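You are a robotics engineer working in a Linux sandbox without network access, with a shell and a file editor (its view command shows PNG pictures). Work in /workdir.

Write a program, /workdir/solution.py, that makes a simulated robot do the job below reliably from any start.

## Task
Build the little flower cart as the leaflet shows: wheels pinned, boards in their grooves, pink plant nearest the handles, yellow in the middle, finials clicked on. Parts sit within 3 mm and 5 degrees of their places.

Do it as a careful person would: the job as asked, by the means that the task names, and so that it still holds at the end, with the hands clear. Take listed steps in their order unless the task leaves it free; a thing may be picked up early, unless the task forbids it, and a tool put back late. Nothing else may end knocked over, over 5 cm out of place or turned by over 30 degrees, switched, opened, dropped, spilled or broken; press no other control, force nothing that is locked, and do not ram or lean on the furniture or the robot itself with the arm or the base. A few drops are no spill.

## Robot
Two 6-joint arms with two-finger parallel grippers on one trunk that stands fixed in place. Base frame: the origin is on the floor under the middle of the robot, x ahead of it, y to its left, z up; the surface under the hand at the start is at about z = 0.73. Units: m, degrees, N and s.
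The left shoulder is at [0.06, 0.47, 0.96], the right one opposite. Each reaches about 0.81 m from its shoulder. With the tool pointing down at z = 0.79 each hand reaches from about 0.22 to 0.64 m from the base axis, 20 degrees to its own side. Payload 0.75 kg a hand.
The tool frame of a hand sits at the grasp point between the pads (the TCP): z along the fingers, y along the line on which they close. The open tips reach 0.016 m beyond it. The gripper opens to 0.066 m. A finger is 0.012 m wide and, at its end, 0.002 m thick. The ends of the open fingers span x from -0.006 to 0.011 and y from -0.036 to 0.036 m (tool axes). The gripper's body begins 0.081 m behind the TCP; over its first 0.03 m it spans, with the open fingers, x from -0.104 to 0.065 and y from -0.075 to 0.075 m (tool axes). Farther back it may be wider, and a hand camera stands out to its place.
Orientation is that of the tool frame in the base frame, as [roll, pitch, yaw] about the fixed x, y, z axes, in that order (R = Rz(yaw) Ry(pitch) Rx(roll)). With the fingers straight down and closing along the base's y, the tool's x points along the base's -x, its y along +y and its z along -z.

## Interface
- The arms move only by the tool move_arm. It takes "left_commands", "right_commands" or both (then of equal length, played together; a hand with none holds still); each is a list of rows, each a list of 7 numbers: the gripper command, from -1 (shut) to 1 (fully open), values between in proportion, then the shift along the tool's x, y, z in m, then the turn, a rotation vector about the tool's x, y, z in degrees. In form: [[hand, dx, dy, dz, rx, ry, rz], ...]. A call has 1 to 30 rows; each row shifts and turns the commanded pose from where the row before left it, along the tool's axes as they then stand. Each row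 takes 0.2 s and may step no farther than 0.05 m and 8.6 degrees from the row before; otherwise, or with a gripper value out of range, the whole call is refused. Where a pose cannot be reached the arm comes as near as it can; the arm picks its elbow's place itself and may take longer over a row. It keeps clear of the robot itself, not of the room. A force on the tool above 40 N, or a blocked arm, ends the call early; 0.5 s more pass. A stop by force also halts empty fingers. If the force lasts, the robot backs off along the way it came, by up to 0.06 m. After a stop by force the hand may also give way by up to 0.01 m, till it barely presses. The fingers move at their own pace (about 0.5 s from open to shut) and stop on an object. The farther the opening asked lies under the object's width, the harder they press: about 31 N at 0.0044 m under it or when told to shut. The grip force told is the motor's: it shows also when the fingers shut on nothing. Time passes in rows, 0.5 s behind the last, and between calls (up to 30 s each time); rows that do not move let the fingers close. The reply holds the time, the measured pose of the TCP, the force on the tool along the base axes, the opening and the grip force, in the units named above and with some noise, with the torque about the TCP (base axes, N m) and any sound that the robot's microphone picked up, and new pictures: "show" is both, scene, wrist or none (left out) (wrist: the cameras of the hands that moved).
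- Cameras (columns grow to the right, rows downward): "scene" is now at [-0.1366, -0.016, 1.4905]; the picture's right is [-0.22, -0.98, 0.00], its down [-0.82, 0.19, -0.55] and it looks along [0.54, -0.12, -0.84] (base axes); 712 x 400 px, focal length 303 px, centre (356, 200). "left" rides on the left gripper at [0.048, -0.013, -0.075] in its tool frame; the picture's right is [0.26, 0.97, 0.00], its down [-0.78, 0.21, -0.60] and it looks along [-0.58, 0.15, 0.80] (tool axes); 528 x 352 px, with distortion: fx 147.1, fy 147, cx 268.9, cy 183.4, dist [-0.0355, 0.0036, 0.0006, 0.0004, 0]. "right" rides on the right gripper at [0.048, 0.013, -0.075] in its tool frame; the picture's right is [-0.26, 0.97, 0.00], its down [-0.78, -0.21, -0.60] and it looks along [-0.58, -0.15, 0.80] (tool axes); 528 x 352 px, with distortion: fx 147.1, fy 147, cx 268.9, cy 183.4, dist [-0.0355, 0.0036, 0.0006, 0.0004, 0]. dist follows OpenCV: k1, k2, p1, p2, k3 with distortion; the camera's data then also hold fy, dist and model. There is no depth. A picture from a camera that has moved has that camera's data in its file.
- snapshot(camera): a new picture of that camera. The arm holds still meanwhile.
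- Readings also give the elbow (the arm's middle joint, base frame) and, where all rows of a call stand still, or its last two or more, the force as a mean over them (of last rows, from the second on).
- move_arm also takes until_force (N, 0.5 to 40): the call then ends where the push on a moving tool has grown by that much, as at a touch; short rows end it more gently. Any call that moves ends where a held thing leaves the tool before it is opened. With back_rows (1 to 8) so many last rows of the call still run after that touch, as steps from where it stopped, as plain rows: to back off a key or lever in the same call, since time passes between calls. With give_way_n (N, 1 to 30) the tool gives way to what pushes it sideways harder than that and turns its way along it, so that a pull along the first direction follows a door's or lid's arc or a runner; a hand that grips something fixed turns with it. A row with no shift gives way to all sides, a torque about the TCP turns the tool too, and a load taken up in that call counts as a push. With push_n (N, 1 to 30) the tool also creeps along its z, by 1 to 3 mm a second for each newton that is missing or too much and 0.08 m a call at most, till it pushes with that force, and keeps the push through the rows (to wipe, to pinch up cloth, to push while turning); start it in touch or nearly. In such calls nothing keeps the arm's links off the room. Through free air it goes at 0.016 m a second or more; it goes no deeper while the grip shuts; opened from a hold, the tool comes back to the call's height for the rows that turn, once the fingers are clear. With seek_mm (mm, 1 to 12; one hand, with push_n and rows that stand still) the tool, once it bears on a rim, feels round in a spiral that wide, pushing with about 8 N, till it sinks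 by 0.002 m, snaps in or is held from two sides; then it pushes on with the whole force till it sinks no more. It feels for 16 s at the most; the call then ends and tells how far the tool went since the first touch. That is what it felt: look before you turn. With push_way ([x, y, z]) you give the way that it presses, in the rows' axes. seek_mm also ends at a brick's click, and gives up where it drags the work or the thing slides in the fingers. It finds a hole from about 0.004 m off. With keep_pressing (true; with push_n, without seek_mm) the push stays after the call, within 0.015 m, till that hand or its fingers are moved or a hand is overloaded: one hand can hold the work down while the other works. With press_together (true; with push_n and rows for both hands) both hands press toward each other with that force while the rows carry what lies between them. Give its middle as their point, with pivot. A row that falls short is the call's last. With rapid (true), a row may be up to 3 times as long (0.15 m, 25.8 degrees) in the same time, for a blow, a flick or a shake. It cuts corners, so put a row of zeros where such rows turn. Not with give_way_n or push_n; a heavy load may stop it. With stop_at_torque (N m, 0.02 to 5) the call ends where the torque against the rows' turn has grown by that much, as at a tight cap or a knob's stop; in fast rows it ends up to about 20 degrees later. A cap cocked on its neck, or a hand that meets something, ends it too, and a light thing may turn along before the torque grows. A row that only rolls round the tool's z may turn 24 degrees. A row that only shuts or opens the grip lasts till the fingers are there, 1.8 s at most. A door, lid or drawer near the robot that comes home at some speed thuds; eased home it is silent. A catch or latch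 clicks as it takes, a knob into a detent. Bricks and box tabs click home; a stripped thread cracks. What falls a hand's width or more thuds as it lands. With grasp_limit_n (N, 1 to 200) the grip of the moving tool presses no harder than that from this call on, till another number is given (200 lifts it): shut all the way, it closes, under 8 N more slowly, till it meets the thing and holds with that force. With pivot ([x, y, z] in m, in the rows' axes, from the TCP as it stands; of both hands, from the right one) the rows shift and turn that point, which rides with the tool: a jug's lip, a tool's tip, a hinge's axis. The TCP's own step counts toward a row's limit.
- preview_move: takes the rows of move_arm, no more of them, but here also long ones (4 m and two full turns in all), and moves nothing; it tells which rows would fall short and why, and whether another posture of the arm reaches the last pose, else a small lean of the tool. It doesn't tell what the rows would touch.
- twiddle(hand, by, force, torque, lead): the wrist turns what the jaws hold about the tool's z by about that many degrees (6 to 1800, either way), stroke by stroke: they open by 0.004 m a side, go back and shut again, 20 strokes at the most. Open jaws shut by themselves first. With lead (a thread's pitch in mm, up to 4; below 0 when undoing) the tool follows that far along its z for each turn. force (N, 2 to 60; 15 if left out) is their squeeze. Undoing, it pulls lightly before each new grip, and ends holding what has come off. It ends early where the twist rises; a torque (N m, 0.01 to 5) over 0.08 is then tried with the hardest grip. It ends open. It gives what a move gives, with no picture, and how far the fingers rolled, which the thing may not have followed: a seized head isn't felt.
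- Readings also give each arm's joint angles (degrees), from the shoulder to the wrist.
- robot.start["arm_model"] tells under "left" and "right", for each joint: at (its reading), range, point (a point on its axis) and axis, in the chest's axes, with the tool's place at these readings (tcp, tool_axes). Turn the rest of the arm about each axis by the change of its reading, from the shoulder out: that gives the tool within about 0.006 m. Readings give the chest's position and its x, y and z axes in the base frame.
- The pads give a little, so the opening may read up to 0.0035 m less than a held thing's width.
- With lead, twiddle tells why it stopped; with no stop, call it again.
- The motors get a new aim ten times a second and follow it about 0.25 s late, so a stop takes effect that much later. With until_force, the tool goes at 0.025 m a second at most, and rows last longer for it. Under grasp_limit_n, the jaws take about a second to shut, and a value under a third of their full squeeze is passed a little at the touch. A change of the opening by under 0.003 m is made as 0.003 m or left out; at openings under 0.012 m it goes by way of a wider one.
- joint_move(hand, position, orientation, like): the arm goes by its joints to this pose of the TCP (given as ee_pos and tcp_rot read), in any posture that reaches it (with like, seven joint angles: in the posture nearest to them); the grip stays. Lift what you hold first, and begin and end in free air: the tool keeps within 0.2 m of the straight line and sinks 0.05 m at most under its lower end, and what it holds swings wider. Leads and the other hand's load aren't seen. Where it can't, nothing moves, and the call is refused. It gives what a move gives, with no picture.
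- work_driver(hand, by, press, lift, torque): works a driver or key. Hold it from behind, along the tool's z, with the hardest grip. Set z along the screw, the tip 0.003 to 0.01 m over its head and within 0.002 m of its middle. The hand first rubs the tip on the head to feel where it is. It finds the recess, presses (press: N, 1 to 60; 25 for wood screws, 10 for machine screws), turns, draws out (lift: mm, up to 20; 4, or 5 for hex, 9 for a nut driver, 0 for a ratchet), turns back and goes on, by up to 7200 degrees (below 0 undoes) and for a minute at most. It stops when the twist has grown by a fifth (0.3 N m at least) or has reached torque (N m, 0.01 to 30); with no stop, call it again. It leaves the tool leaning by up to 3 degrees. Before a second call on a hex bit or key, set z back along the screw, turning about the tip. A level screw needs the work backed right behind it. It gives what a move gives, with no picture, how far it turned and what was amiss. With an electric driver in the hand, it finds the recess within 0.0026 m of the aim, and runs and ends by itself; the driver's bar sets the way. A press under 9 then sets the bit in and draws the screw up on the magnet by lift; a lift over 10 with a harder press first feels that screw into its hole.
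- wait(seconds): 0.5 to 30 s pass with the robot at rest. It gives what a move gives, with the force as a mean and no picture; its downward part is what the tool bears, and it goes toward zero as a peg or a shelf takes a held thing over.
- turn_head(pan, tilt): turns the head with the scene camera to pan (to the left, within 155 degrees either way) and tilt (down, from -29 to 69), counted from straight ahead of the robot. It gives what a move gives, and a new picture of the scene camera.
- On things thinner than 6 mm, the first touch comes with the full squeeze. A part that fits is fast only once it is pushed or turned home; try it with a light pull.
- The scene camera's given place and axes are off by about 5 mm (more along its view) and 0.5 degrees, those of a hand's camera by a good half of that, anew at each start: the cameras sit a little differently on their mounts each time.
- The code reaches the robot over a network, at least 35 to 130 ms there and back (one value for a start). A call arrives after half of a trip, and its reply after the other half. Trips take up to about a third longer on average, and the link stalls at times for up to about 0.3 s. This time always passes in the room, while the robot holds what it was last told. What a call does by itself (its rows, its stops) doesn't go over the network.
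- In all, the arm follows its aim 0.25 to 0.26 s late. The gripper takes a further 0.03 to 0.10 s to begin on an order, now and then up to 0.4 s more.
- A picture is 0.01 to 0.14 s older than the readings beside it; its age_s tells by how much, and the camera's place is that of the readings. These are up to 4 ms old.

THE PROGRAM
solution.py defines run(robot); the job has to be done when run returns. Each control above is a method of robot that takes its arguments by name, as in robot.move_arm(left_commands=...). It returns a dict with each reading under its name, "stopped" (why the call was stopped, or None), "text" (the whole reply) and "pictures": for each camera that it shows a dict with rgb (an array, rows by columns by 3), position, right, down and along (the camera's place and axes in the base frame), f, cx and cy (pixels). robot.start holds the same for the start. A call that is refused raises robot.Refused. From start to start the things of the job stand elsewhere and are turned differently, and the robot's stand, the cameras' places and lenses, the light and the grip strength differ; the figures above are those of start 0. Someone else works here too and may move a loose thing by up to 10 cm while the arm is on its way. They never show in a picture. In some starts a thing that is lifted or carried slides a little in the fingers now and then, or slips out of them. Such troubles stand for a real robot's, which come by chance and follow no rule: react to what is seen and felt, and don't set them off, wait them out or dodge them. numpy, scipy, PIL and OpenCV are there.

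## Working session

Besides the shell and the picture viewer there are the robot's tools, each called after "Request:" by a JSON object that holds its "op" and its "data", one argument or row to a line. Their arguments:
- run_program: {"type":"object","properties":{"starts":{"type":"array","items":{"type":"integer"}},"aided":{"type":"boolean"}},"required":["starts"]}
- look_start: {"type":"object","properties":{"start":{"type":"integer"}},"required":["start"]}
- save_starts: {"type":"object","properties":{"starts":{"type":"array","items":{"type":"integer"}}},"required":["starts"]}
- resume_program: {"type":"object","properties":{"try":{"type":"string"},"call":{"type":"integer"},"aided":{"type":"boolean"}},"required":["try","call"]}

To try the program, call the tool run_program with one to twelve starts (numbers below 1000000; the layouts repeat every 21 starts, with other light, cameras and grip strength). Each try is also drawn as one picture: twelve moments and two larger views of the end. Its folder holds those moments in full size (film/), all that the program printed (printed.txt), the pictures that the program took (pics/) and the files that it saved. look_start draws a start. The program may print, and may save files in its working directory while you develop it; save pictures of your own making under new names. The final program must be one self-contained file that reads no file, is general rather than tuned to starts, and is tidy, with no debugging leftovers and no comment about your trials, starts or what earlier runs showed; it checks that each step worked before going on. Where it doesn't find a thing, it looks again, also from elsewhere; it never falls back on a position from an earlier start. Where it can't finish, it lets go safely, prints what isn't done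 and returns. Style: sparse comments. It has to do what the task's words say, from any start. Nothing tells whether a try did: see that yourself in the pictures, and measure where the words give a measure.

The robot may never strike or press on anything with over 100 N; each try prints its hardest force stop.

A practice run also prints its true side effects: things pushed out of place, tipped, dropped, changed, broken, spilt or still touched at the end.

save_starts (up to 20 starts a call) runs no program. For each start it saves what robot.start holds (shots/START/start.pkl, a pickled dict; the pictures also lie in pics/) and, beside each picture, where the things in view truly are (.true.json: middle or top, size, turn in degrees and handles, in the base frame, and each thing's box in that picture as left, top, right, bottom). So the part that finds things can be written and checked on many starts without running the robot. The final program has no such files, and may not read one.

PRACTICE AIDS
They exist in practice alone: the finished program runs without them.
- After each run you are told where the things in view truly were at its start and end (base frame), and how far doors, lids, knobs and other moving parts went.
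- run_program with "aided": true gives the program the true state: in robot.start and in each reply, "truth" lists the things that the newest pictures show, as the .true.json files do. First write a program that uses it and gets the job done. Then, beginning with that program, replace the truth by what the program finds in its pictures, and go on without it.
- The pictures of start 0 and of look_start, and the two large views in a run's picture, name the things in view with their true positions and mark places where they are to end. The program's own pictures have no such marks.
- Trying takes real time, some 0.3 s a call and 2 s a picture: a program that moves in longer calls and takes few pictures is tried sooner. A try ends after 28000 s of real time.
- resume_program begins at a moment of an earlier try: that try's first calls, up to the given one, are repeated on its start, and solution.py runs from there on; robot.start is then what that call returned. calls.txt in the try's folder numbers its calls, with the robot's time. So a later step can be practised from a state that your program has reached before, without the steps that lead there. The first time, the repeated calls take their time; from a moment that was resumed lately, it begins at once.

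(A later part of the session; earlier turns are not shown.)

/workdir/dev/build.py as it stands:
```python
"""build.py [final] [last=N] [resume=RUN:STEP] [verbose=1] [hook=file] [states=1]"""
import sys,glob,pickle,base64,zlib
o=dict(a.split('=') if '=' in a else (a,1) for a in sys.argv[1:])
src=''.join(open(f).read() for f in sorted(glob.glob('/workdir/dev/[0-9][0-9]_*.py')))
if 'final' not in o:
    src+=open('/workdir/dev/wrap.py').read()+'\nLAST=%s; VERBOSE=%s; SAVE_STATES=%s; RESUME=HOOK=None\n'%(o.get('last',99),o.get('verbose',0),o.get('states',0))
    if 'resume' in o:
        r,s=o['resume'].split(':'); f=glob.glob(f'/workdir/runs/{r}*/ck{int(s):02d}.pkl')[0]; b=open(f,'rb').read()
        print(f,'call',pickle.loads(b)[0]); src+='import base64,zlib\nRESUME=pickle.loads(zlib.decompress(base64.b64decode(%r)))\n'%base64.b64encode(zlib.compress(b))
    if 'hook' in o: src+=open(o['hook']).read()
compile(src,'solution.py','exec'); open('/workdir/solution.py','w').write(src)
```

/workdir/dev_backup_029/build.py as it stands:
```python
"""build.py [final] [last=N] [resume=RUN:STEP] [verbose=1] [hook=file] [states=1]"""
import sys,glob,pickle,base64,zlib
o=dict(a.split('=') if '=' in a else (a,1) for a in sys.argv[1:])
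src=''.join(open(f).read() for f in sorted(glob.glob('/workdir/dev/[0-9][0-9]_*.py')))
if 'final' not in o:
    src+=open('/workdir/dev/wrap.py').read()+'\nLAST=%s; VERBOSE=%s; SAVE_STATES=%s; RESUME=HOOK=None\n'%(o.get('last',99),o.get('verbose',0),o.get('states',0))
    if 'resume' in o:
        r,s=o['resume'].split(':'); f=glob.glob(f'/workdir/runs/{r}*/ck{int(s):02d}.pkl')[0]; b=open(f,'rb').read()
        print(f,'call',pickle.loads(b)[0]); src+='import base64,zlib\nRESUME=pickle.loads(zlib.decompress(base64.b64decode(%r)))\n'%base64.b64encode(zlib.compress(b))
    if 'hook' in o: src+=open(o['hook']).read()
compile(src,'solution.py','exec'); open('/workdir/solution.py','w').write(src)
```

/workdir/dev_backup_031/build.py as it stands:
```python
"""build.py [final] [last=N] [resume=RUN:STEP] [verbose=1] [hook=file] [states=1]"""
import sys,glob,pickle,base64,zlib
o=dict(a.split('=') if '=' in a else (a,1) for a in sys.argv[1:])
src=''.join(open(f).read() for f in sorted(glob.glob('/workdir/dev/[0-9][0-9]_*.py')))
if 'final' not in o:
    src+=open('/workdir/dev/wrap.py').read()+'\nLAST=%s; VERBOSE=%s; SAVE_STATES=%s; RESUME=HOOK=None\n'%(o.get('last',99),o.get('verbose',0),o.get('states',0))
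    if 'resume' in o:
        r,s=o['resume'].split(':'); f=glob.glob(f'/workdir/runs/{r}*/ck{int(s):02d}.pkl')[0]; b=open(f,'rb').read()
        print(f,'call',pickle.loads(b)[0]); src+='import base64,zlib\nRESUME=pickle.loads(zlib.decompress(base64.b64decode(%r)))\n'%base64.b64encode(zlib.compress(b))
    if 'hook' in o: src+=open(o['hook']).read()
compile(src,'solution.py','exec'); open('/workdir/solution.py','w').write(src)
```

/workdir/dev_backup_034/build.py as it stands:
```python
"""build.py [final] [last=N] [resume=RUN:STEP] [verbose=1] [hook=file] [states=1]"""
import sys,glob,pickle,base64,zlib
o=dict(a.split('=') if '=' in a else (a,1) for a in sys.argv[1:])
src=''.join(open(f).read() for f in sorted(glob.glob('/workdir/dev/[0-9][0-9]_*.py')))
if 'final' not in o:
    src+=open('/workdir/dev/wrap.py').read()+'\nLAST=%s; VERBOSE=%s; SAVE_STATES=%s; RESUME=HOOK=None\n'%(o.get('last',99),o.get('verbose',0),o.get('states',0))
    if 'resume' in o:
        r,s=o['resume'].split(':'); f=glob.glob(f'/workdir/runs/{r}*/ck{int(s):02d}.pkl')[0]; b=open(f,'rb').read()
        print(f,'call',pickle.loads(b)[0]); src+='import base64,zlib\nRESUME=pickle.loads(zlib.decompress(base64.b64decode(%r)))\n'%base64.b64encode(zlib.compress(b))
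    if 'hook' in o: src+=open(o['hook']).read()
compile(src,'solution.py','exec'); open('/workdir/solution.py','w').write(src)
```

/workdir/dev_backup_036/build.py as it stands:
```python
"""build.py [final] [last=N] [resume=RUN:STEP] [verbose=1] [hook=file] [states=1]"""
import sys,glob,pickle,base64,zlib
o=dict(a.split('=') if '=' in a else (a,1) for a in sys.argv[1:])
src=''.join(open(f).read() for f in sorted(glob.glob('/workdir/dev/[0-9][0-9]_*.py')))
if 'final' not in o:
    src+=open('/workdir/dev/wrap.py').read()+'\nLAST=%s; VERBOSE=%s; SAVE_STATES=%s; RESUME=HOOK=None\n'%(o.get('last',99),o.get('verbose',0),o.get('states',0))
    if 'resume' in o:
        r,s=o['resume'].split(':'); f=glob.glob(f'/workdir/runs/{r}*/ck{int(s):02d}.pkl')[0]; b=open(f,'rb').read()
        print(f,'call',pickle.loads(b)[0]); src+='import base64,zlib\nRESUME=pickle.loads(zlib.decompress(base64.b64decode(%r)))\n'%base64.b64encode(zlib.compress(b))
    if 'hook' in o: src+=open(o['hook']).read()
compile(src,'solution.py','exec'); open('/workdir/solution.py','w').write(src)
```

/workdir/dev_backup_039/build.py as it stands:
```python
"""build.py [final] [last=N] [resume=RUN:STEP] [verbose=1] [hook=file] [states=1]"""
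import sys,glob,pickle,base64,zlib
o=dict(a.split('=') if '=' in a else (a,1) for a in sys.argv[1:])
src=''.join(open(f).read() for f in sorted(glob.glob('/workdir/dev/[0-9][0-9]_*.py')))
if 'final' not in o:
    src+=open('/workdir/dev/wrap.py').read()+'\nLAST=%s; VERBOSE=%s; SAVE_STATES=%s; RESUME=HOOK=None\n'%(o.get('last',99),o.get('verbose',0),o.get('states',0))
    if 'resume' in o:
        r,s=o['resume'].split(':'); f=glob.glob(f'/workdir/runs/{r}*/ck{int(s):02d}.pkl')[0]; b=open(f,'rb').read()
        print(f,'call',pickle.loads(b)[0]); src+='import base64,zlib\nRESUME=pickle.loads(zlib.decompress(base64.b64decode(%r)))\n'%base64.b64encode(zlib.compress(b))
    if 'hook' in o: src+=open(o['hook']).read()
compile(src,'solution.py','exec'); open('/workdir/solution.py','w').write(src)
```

```bash
cd /workdir && python dev/build.py final && wc solution.py && sed -n 1,420p solution.py
```

```text
  2614  16269 129874 solution.py
"""Builds the flower cart: wheels, linch pins, boards, poles and plants, canopy, finials.

Every part has a solid model. The models are fitted to the edges in the pictures, which
gives the parts' places and the arms' true postures; all moves are planned on these models.
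"""
import collections
import contextlib
import functools
import heapq
import itertools

import cv2
import numpy as np
from scipy.spatial.transform import Rotation

MM = 0.001
DEG = np.pi / 180
TABLE = 0.73
EX, EY, EZ = np.eye(3)


def unit(v):
    v = np.asarray(v, float)
    return v / np.maximum(np.linalg.norm(v, axis=-1, keepdims=True), 1e-12)


def cross(a, b):
    a, b = np.asarray(a), np.asarray(b)
    return np.stack([a[..., 1] * b[..., 2] - a[..., 2] * b[..., 1], a[..., 2] * b[..., 0] - a[..., 0] * b[..., 2],
                     a[..., 0] * b[..., 1] - a[..., 1] * b[..., 0]], -1)


def skew(v):
    return np.array([[0, -v[2], v[1]], [v[2], 0, -v[0]], [-v[1], v[0], 0]])


def turn(rotvec):
    angle = np.linalg.norm(rotvec)
    if angle < 1e-12:
        return np.eye(3)
    k = skew(np.asarray(rotvec) / angle)
    return np.eye(3) + np.sin(angle) * k + (1 - np.cos(angle)) * k @ k


def rotvec(R):
    return Rotation.from_matrix(R[:3, :3]).as_rotvec()


def rx(deg):
    c, s = np.cos(deg * DEG), np.sin(deg * DEG)
    return np.array([[1, 0, 0], [0, c, -s], [0, s, c]])


def ry(deg):
    c, s = np.cos(deg * DEG), np.sin(deg * DEG)
    return np.array([[c, 0, s], [0, 1, 0], [-s, 0, c]])


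def rz(deg):
    c, s = np.cos(deg * DEG), np.sin(deg * DEG)
    return np.array([[c, -s, 0], [s, c, 0], [0, 0, 1]])


def pose(p=(0, 0, 0), R=np.eye(3)):
    T = np.eye(4)
    T[:3, :3], T[:3, 3] = R, p
    return T


def inv(T):
    return pose(-T[:3, :3].T @ T[:3, 3], T[:3, :3].T)


def put(T, points):
    return np.asarray(points) @ T[:3, :3].T + T[:3, 3]


def shifted(T, by):
    return pose(T[:3, 3] + by, T[:3, :3])


def nudged(T, d):
    """T shifted by d[:3] and turned by d[3:] about its own origin, in the parent's axes."""
    return pose(T[:3, 3] + d[:3], turn(d[3:6]) @ T[:3, :3])


def offset(A, B):
    """The nudge that takes A to B."""
    return np.r_[B[:3, 3] - A[:3, 3], rotvec(B[:3, :3] @ A[:3, :3].T)]


def frame(z):
    """Some axes with this z."""
    z = unit(z)
    y = unit(cross(z, EX if abs(z[0]) < 0.9 else EY))
    return np.stack([cross(y, z), y, z], 1)


def heading(v):
    return np.arctan2(v[1], v[0]) / DEG


def wrap(deg):
    return (deg + 180) % 360 - 180


# ---------------------------------------------------------------- solid models (sizes in mm)

(UNKNOWN, GREY, WHITE, WOOD, RED, BRASS, SAGE, GREEN, CLAY, PINK, YELLOW, PURPLE, DARK, BLACK) = range(14)
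COLOURS = np.array([(120, 120, 112), (128, 127, 122), (194, 188, 176), (150, 116, 77), (135, 44, 37), (140, 105, 35),
                    (106, 128, 100), (56, 98, 62), (135, 70, 43), (205, 137, 146), (205, 168, 38), (85, 47, 124),
                    (42, 42, 28), (32, 32, 32)], float)
CORNERS = np.array(list(itertools.product((0, 1), repeat=3)))
FACES = [np.flatnonzero(CORNERS[:, axis] == end) for axis in range(3) for end in (0, 1)]
RIBS = [(i, j) for i, j in itertools.combinations(range(8), 2) if abs(CORNERS[i] - CORNERS[j]).sum() == 1]


class Block:
    """Joins two rectangles (z, x0, x1, y0, y1). `cuts` are solids taken out of it."""

    def __init__(self, colour, near, far, T=np.eye(4), cuts=(), edges=True):
        self.colour, self.cuts, self.edges = colour, cuts, edges
        self.hull = put(T, np.array([(s[1 + i], s[3 + j], s[0]) for s in (near, far) for i in (0, 1) for j in (0, 1)]) * MM)
        quads = self.hull[FACES]
        normals = unit(cross(quads[:, 0] - quads[:, 3], quads[:, 1] - quads[:, 2]))
        self.normals = normals * np.sign((normals * (quads.mean(1) - self.hull.mean(0))).sum(1))[:, None]
        self.levels = (self.normals * quads[:, 0]).sum(1)

    def creases(self, step):
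        return [stretch(self.hull[i], self.hull[j], step) for i, j in RIBS]

    def contours(self, eye, step):
        return []

    @staticmethod
    def pack(solids):
        return np.array([s.normals for s in solids]), np.array([s.levels for s in solids])

    @staticmethod
    def spans(eye, rays, normals, levels):
        rate = (rays @ normals.transpose(2, 1, 0).reshape(3, -1)).reshape(len(rays), 6, len(levels))
        t = (levels - normals @ eye).T / np.where(rate == 0, 1e-12, rate)
        return np.where(rate < 0, t, -np.inf).max(1), np.where(rate < 0, np.inf, t).min(1)

    @staticmethod
    def distance(points, normals, levels):
        d = (points @ normals.transpose(2, 1, 0).reshape(3, -1)).reshape(len(points), 3, 2, len(levels))
        d = (d - levels.T.reshape(3, 2, -1)).max(2)
        return np.sqrt((np.maximum(d, 0) ** 2).sum(1)) + np.minimum(d.max(1), 0)

    @staticmethod
    def normal(at, normals, levels):
        return normals[np.arange(len(at)), ((normals * at[:, None]).sum(-1) - levels).argmax(1)]


def box(colour, xs, ys, zs, **more):
    return Block(colour, (zs[0], *xs, *ys), (zs[1], *xs, *ys), **more)


class Cone:
    """A frustum from a to b with radii r0 and r1."""

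    def __init__(self, colour, a, b, r0, r1=None, cuts=(), edges=True):
        self.colour, self.cuts, self.edges = colour, cuts, edges
        a, b = np.multiply(a, MM), np.multiply(b, MM)
        self.T, self.length = pose(a, frame(b - a)), np.linalg.norm(b - a)
        self.r0, self.r1 = r0 * MM, (r0 if r1 is None else r1) * MM
        self.hull = put(self.T, np.concatenate([ring(r * 1.09, z, 8)[0] for r, z in ((self.r0, 0), (self.r1, self.length))]))

    def creases(self, step):
        rings = [ring(r, z, max(10, int(6.3 * r / step))) for r, z in ((self.r0, 0), (self.r1, self.length))]
        return [(put(self.T, p), t @ self.T[:3, :3].T) for p, t in rings]

    def contours(self, eye, step):
        e = put(inv(self.T), eye)
        c = np.clip((self.r0 + (self.r1 - self.r0) / self.length * e[2]) / max(np.hypot(*e[:2]), 1e-6), -1, 1)
        ways = [rz(heading(e) + sign * np.arccos(c) / DEG)[:, 0] for sign in (1, -1)]
        return [stretch(put(self.T, u * self.r0), put(self.T, u * self.r1 + EZ * self.length), step) for u in ways]

    @staticmethod
    def pack(solids):
        return [np.array(x) for x in zip(*((s.T[:3, 3], s.T[:3, 2], s.length, s.r0, (s.r1 - s.r0) / s.length) for s in solids))]

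    @staticmethod
    def spans(eye, rays, base, axis, length, r0, slope):
        o = eye - base
        oz, dz = (o * axis).sum(1), rays @ axis.T
        dz = np.where(abs(dz) < 1e-9, 1e-9, dz)
        r, dr = r0 + slope * oz, slope * dz
        a, b = 1 - dz * dz - dr * dr, rays @ o.T - oz * dz - r * dr
        a = np.where(abs(a) < 1e-12, 1e-12, a)
        disc = b * b - a * ((o * o).sum(1) - oz * oz - r * r)
        root = np.sqrt(abs(disc))
        lo = np.where((a < 0) & (dr <= 0), -np.inf, (-b - root) / a)
        hi = np.where((a < 0) & (dr > 0), np.inf, (-b + root) / a)
        t0, t1 = -oz / dz, (length - oz) / dz
        return np.where(disc > 0, np.maximum(lo, np.minimum(t0, t1)), np.inf), np.minimum(hi, np.maximum(t0, t1))

    @staticmethod
    def distance(points, base, axis, length, r0, slope):
        z = points @ axis.T - (base * axis).sum(1)
        square = (points ** 2).sum(1)[:, None] - 2 * points @ base.T + (base ** 2).sum(1) - z * z
        side, end = np.sqrt(abs(square)) - r0 - slope * np.clip(z, 0, length), np.maximum(-z, z - length)
        return np.hypot(np.maximum(side, 0), np.maximum(end, 0)) + np.minimum(np.maximum(side, end), 0)

    @staticmethod
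    def normal(at, base, axis, length, r0, slope):
        z = ((at - base) * axis).sum(1, keepdims=True)
        side = unit(unit(at - base - z * axis) - slope[:, None] * axis)
        return np.where(z < 1e-6, -axis, np.where(z > length[:, None] - 1e-6, axis, side))


class Ball:
    def __init__(self, colour, centre, r, edges=True):
        self.colour, self.cuts, self.edges = colour, (), edges
        self.centre, self.r = np.multiply(centre, MM), r * MM
        self.hull = self.centre + np.r_[np.eye(3), -np.eye(3), unit(CORNERS - 0.5)] * self.r

    def creases(self, step):
        return []

    def contours(self, eye, step):
        r, far, R = self.r, np.linalg.norm(eye - self.centre), frame(eye - self.centre)
        p, t = ring(r * np.sqrt(max(1 - (r / far) ** 2, 0)), r * r / far, max(16, int(6.3 * r / step)))
        return [(self.centre + p @ R.T, t @ R.T)]

    @staticmethod
    def pack(solids):
        return np.array([s.centre for s in solids]), np.array([s.r for s in solids])

    @staticmethod
    def spans(eye, rays, centre, r):
        b = rays @ (eye - centre).T
        disc = b * b - ((eye - centre) ** 2).sum(1) + r * r
        return np.where(disc > 0, -b - np.sqrt(abs(disc)), np.inf), -b + np.sqrt(abs(disc))

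    @staticmethod
    def distance(points, centre, r):
        return np.linalg.norm(points[:, None] - centre, axis=-1) - r

    @staticmethod
    def normal(at, centre, r):
        return unit(at - centre)


def lathe(colour, profile, **more):
    """Cones along z through a profile of (z, r)."""
    return [Cone(colour, (0, 0, z0), (0, 0, z1), r0, r1, **more)
            for (z0, r0), (z1, r1) in zip(profile, profile[1:]) if z0 != z1]


def ring(r, z, n):
    a = (np.arange(n) + 0.5) * 2 * np.pi / n
    c, s, o = np.cos(a), np.sin(a), np.zeros(n)
    return np.stack([r * c, r * s, o + z], 1), np.stack([-s, c, o], 1)


def stretch(a, b, step):
    n = max(1, int(np.linalg.norm(b - a) / step + 0.37))
    t = (np.arange(n)[:, None] + 0.5) / n
    return a + t * (b - a), np.repeat(unit(b - a)[None], n, 0)


def grouped(solids):
    kinds = [(kind, [i for i, s in enumerate(solids) if isinstance(s, kind)]) for kind in (Block, Cone, Ball)]
    return [(kind, np.array(k), kind.pack([solids[i] for i in k])) for kind, k in kinds if k]


class Shape:
    """A union of solids; `marks` are closed curves that show as edges on it."""

    def __init__(self, solids, marks=()):
        self.solids, self.marks, self.outlines = solids, marks, {}
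        self.all = solids + list({id(c): c for s in solids for c in s.cuts}.values())
        self.cut_by = [(i, self.all.index(c)) for i, s in enumerate(solids) for c in s.cuts]
        self.groups, self.filled = grouped(self.all), grouped(solids)
        self.colour = np.array([s.colour for s in self.all])
        self.hull = np.concatenate([s.hull for s in solids])
        self.low, self.high = self.hull.min(0), self.hull.max(0)
        self.centre = (self.low + self.high) / 2
        self.radius = np.linalg.norm(self.hull - self.centre, axis=1).max() + MM

    def cast(self, eye, rays):
        """Distance, colour and normal where rays from eye first meet the shape."""
        n, m = len(rays), len(self.solids)
        t0, t1 = np.empty((2, n, len(self.all)))
        for kind, k, data in self.groups:
            t0[:, k], t1[:, k] = kind.spans(eye, rays, *data)
        t0[t0 > t1] = np.inf
        t, face = t0[:, :m].copy(), np.tile(np.arange(m), (n, 1))
        for i, c in self.cut_by * 2:
            inside = (t0[:, c] - 1e-6 <= t[:, i]) & (t[:, i] < t1[:, c])
            t[inside, i], face[inside, i] = t1[inside, c], c
        t[(t > t1[:, :m] - 1e-5) | (t < 0.002)] = np.inf
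        first = t.argmin(1)
        t, face, normal = t[np.arange(n), first], face[np.arange(n), first], np.zeros((n, 3))
        for kind, k, data in self.groups:
            hit = np.flatnonzero(np.isin(face, k) & (t < np.inf))
            normal[hit] = kind.normal(eye + rays[hit] * t[hit, None], *(x[np.searchsorted(k, face[hit])] for x in data))
        return t, self.colour[face], normal * np.where(face == first, 1, -1)[:, None]

    def outline(self, eye, step):
        """Points and tangents on all edges and on the round solids' contours as seen from eye."""
        if step not in self.outlines:
            lines = [(np.zeros((0, 3)),) * 2] + [line for s in self.all if s.edges for line in s.creases(step)]
            lines += [(loop * MM, unit(np.roll(loop, -1, 0) - np.roll(loop, 1, 0))) for loop in self.marks]
            self.outlines[step] = [np.concatenate(x) for x in zip(*lines)]
        lines = [self.outlines[step]] + [line for s in self.solids if s.edges for line in s.contours(eye, step)]
        return [np.concatenate(x) for x in zip(*lines)]

    def distance(self, points):
        """How far each point lies outside the shape; holes count as filled."""
        return np.min([kind.distance(points, *data).min(1) for kind, _, data in self.filled], 0)


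def cast(bodies, eye, rays):
    """What rays from eye meet among (shape, pose) bodies on the table: distance, colour, normal, body."""
    t = np.where(rays[:, 2] < -1e-6, (TABLE - 2e-4 - eye[2]) / np.minimum(rays[:, 2], -1e-6), 9.0)
    colour, normal = np.where(t < 1.6, GREY, UNKNOWN), np.tile(EZ, (len(rays), 1))
    which = np.full(len(rays), -1)
    for i, (shape, T) in enumerate(bodies):
        to = put(T, shape.centre) - eye
        along = rays @ to
        k = np.flatnonzero((to @ to - along ** 2 < shape.radius ** 2) & (along > -shape.radius))
        if len(k):
            ti, ci, ni = shape.cast(put(inv(T), eye), rays[k] @ T[:3, :3])
            near = ti < t[k]
            k = k[near]
            t[k], colour[k], normal[k], which[k] = ti[near], ci[near], ni[near] @ T[:3, :3].T, i
    return t, colour, normal, which


# ---------------------------------------------------------------- pictures

class View:
    """A picture with its lens; points are given in the camera's axes (right, down, along)."""

    def __init__(self, picture):
        self.rgb = np.asarray(picture['rgb'])[..., :3].astype(np.float32)
        self.f = np.array([picture['f'], picture.get('fy', picture['f'])], float)
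        self.c = np.array([picture['cx'], picture['cy']], float) - 0.5
        self.dist = np.array(picture.get('dist', np.zeros(5)), float)
        R = np.stack([picture['right'], picture['down'], picture['along']], 1)
        self.told = pose(picture['position'], Rotation.from_matrix(R).as_matrix())
        self.size = np.array(self.rgb.shape[1::-1])
        self.log = cv2.GaussianBlur(np.log(self.rgb + 25), (0, 0), 0.6)
        self.linear = (self.rgb / 255) ** 2.2
        self.blurred = {}

    def slopes(self, blur):
        if blur not in self.blurred:
            image = cv2.GaussianBlur(self.log, (0, 0), blur)
            self.blurred[blur] = [cv2.Sobel(image, -1, *way, scale=0.25 * blur) for way in ((1, 0), (0, 1))]
        return self.blurred[blur]

    def warp(self, xy):
        k1, k2, p1, p2, k3 = self.dist
        x, y = xy[..., 0], xy[..., 1]
        r2 = np.minimum(x * x + y * y, 7)
        k = 1 + r2 * (k1 + r2 * (k2 + r2 * k3))
        return np.stack([x * k + 2 * p1 * x * y + p2 * (r2 + 2 * x * x),
                         y * k + p1 * (r2 + 2 * y * y) + 2 * p2 * x * y], -1)

    def project(self, points):
        return self.warp(points[..., :2] / np.maximum(points[..., 2:], 1e-3)) * self.f + self.c

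    def rays(self, pixels):
        target = (np.asarray(pixels, float) - self.c) / self.f
        xy = target.copy()
        for _ in range(8 if self.dist.any() else 0):
            xy += 1.08 * (target - self.warp(xy))
        return unit(np.concatenate([xy, np.ones_like(xy[..., :1])], -1))

    def shows(self, points, border=3):
        uv = self.project(points)
        return (points[..., 2] > 0.01) & ((uv > border) & (uv < self.size - 1 - border)).all(-1)

    @staticmethod
    def sample(image, uv):
        flat = uv.reshape(-1, 2).astype(np.float32)
        flat = np.r_[flat, np.zeros((-len(flat) % 512 or 512, 2), np.float32)].reshape(-1, 512, 2)
        out = cv2.remap(image, flat, None, cv2.INTER_LINEAR, borderMode=cv2.BORDER_REPLICATE)
        return out.reshape((-1,) + image.shape[2:])[:uv.size // 2].reshape(uv.shape[:-1] + image.shape[2:])


# ---------------------------------------------------------------- model edges against picture edges

def shade(colour, normal):
    return np.log(COLOURS[colour] * (0.63 + 0.37 * normal[..., 2:]) + 25)


class Edges:
    """The visible edge points of some of the bodies, with the step in colour expected across each."""

    def __init__(self, view, cam, bodies, wanted):
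        eye, lines = cam[:3, 3], []
        for k, (shape, T) in enumerate(bodies[i] for i in wanted):
            far = max(np.linalg.norm(put(T, shape.centre) - eye), 0.08)
            step = 2.0 ** (round(2 * np.log2(3 * far / view.f[0])) / 2)
            local, tangent = shape.outline(put(inv(T), eye), step)
            lines.append((np.full(len(local), k), local, *put(inv(cam) @ T, [local, local + tangent * step / 100])))
        owner, local, p, beside = map(np.concatenate, zip(*lines))
        uv = view.project(p)
        run = (view.project(beside) - uv) * 100
        keep = view.shows(p) & (np.linalg.norm(run, axis=1) > 0.3)
        owner, local, uv, run, far = owner[keep], local[keep], uv[keep], run[keep], np.linalg.norm(p[keep], axis=1)
        normal, body = unit(run) @ [[0, 1], [-1, 0]], np.take(wanted, owner)

        def look(k, side):
            at = np.r_[uv[k] - side * normal[k], uv[k] + side * normal[k]]
            return zip(*(np.split(x, 2) for x in cast(bodies, eye, view.rays(at) @ cam[:3, :3].T)))

        (ta, ca, na, wa), (tb, cb, nb, wb) = look(slice(None), 0.06)
        slack = 0.001 + far * 0.012
        on = ((wa == body) & (abs(ta - far) < slack)) | ((wb == body) & (abs(tb - far) < slack))
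        marked = (ca != cb) | ((abs(ta - tb) > 0.004) | ((na * nb).sum(1) < 0.75)) & (ca != BRASS)
        k = np.flatnonzero(on & marked & (np.minimum(ta, tb) > far - slack) & ((ca != BLACK) | (cb != BLACK)))
        (_, ca2, na2, _), (_, cb2, nb2, _) = look(k, 1.7)
        ca, cb, na, nb = ca[k], cb[k], na[k], nb[k]
        clean = (ca == ca2) & (cb == cb2) & ((na * na2).sum(1) > 0.45) & ((nb * nb2).sum(1) > 0.45)
```

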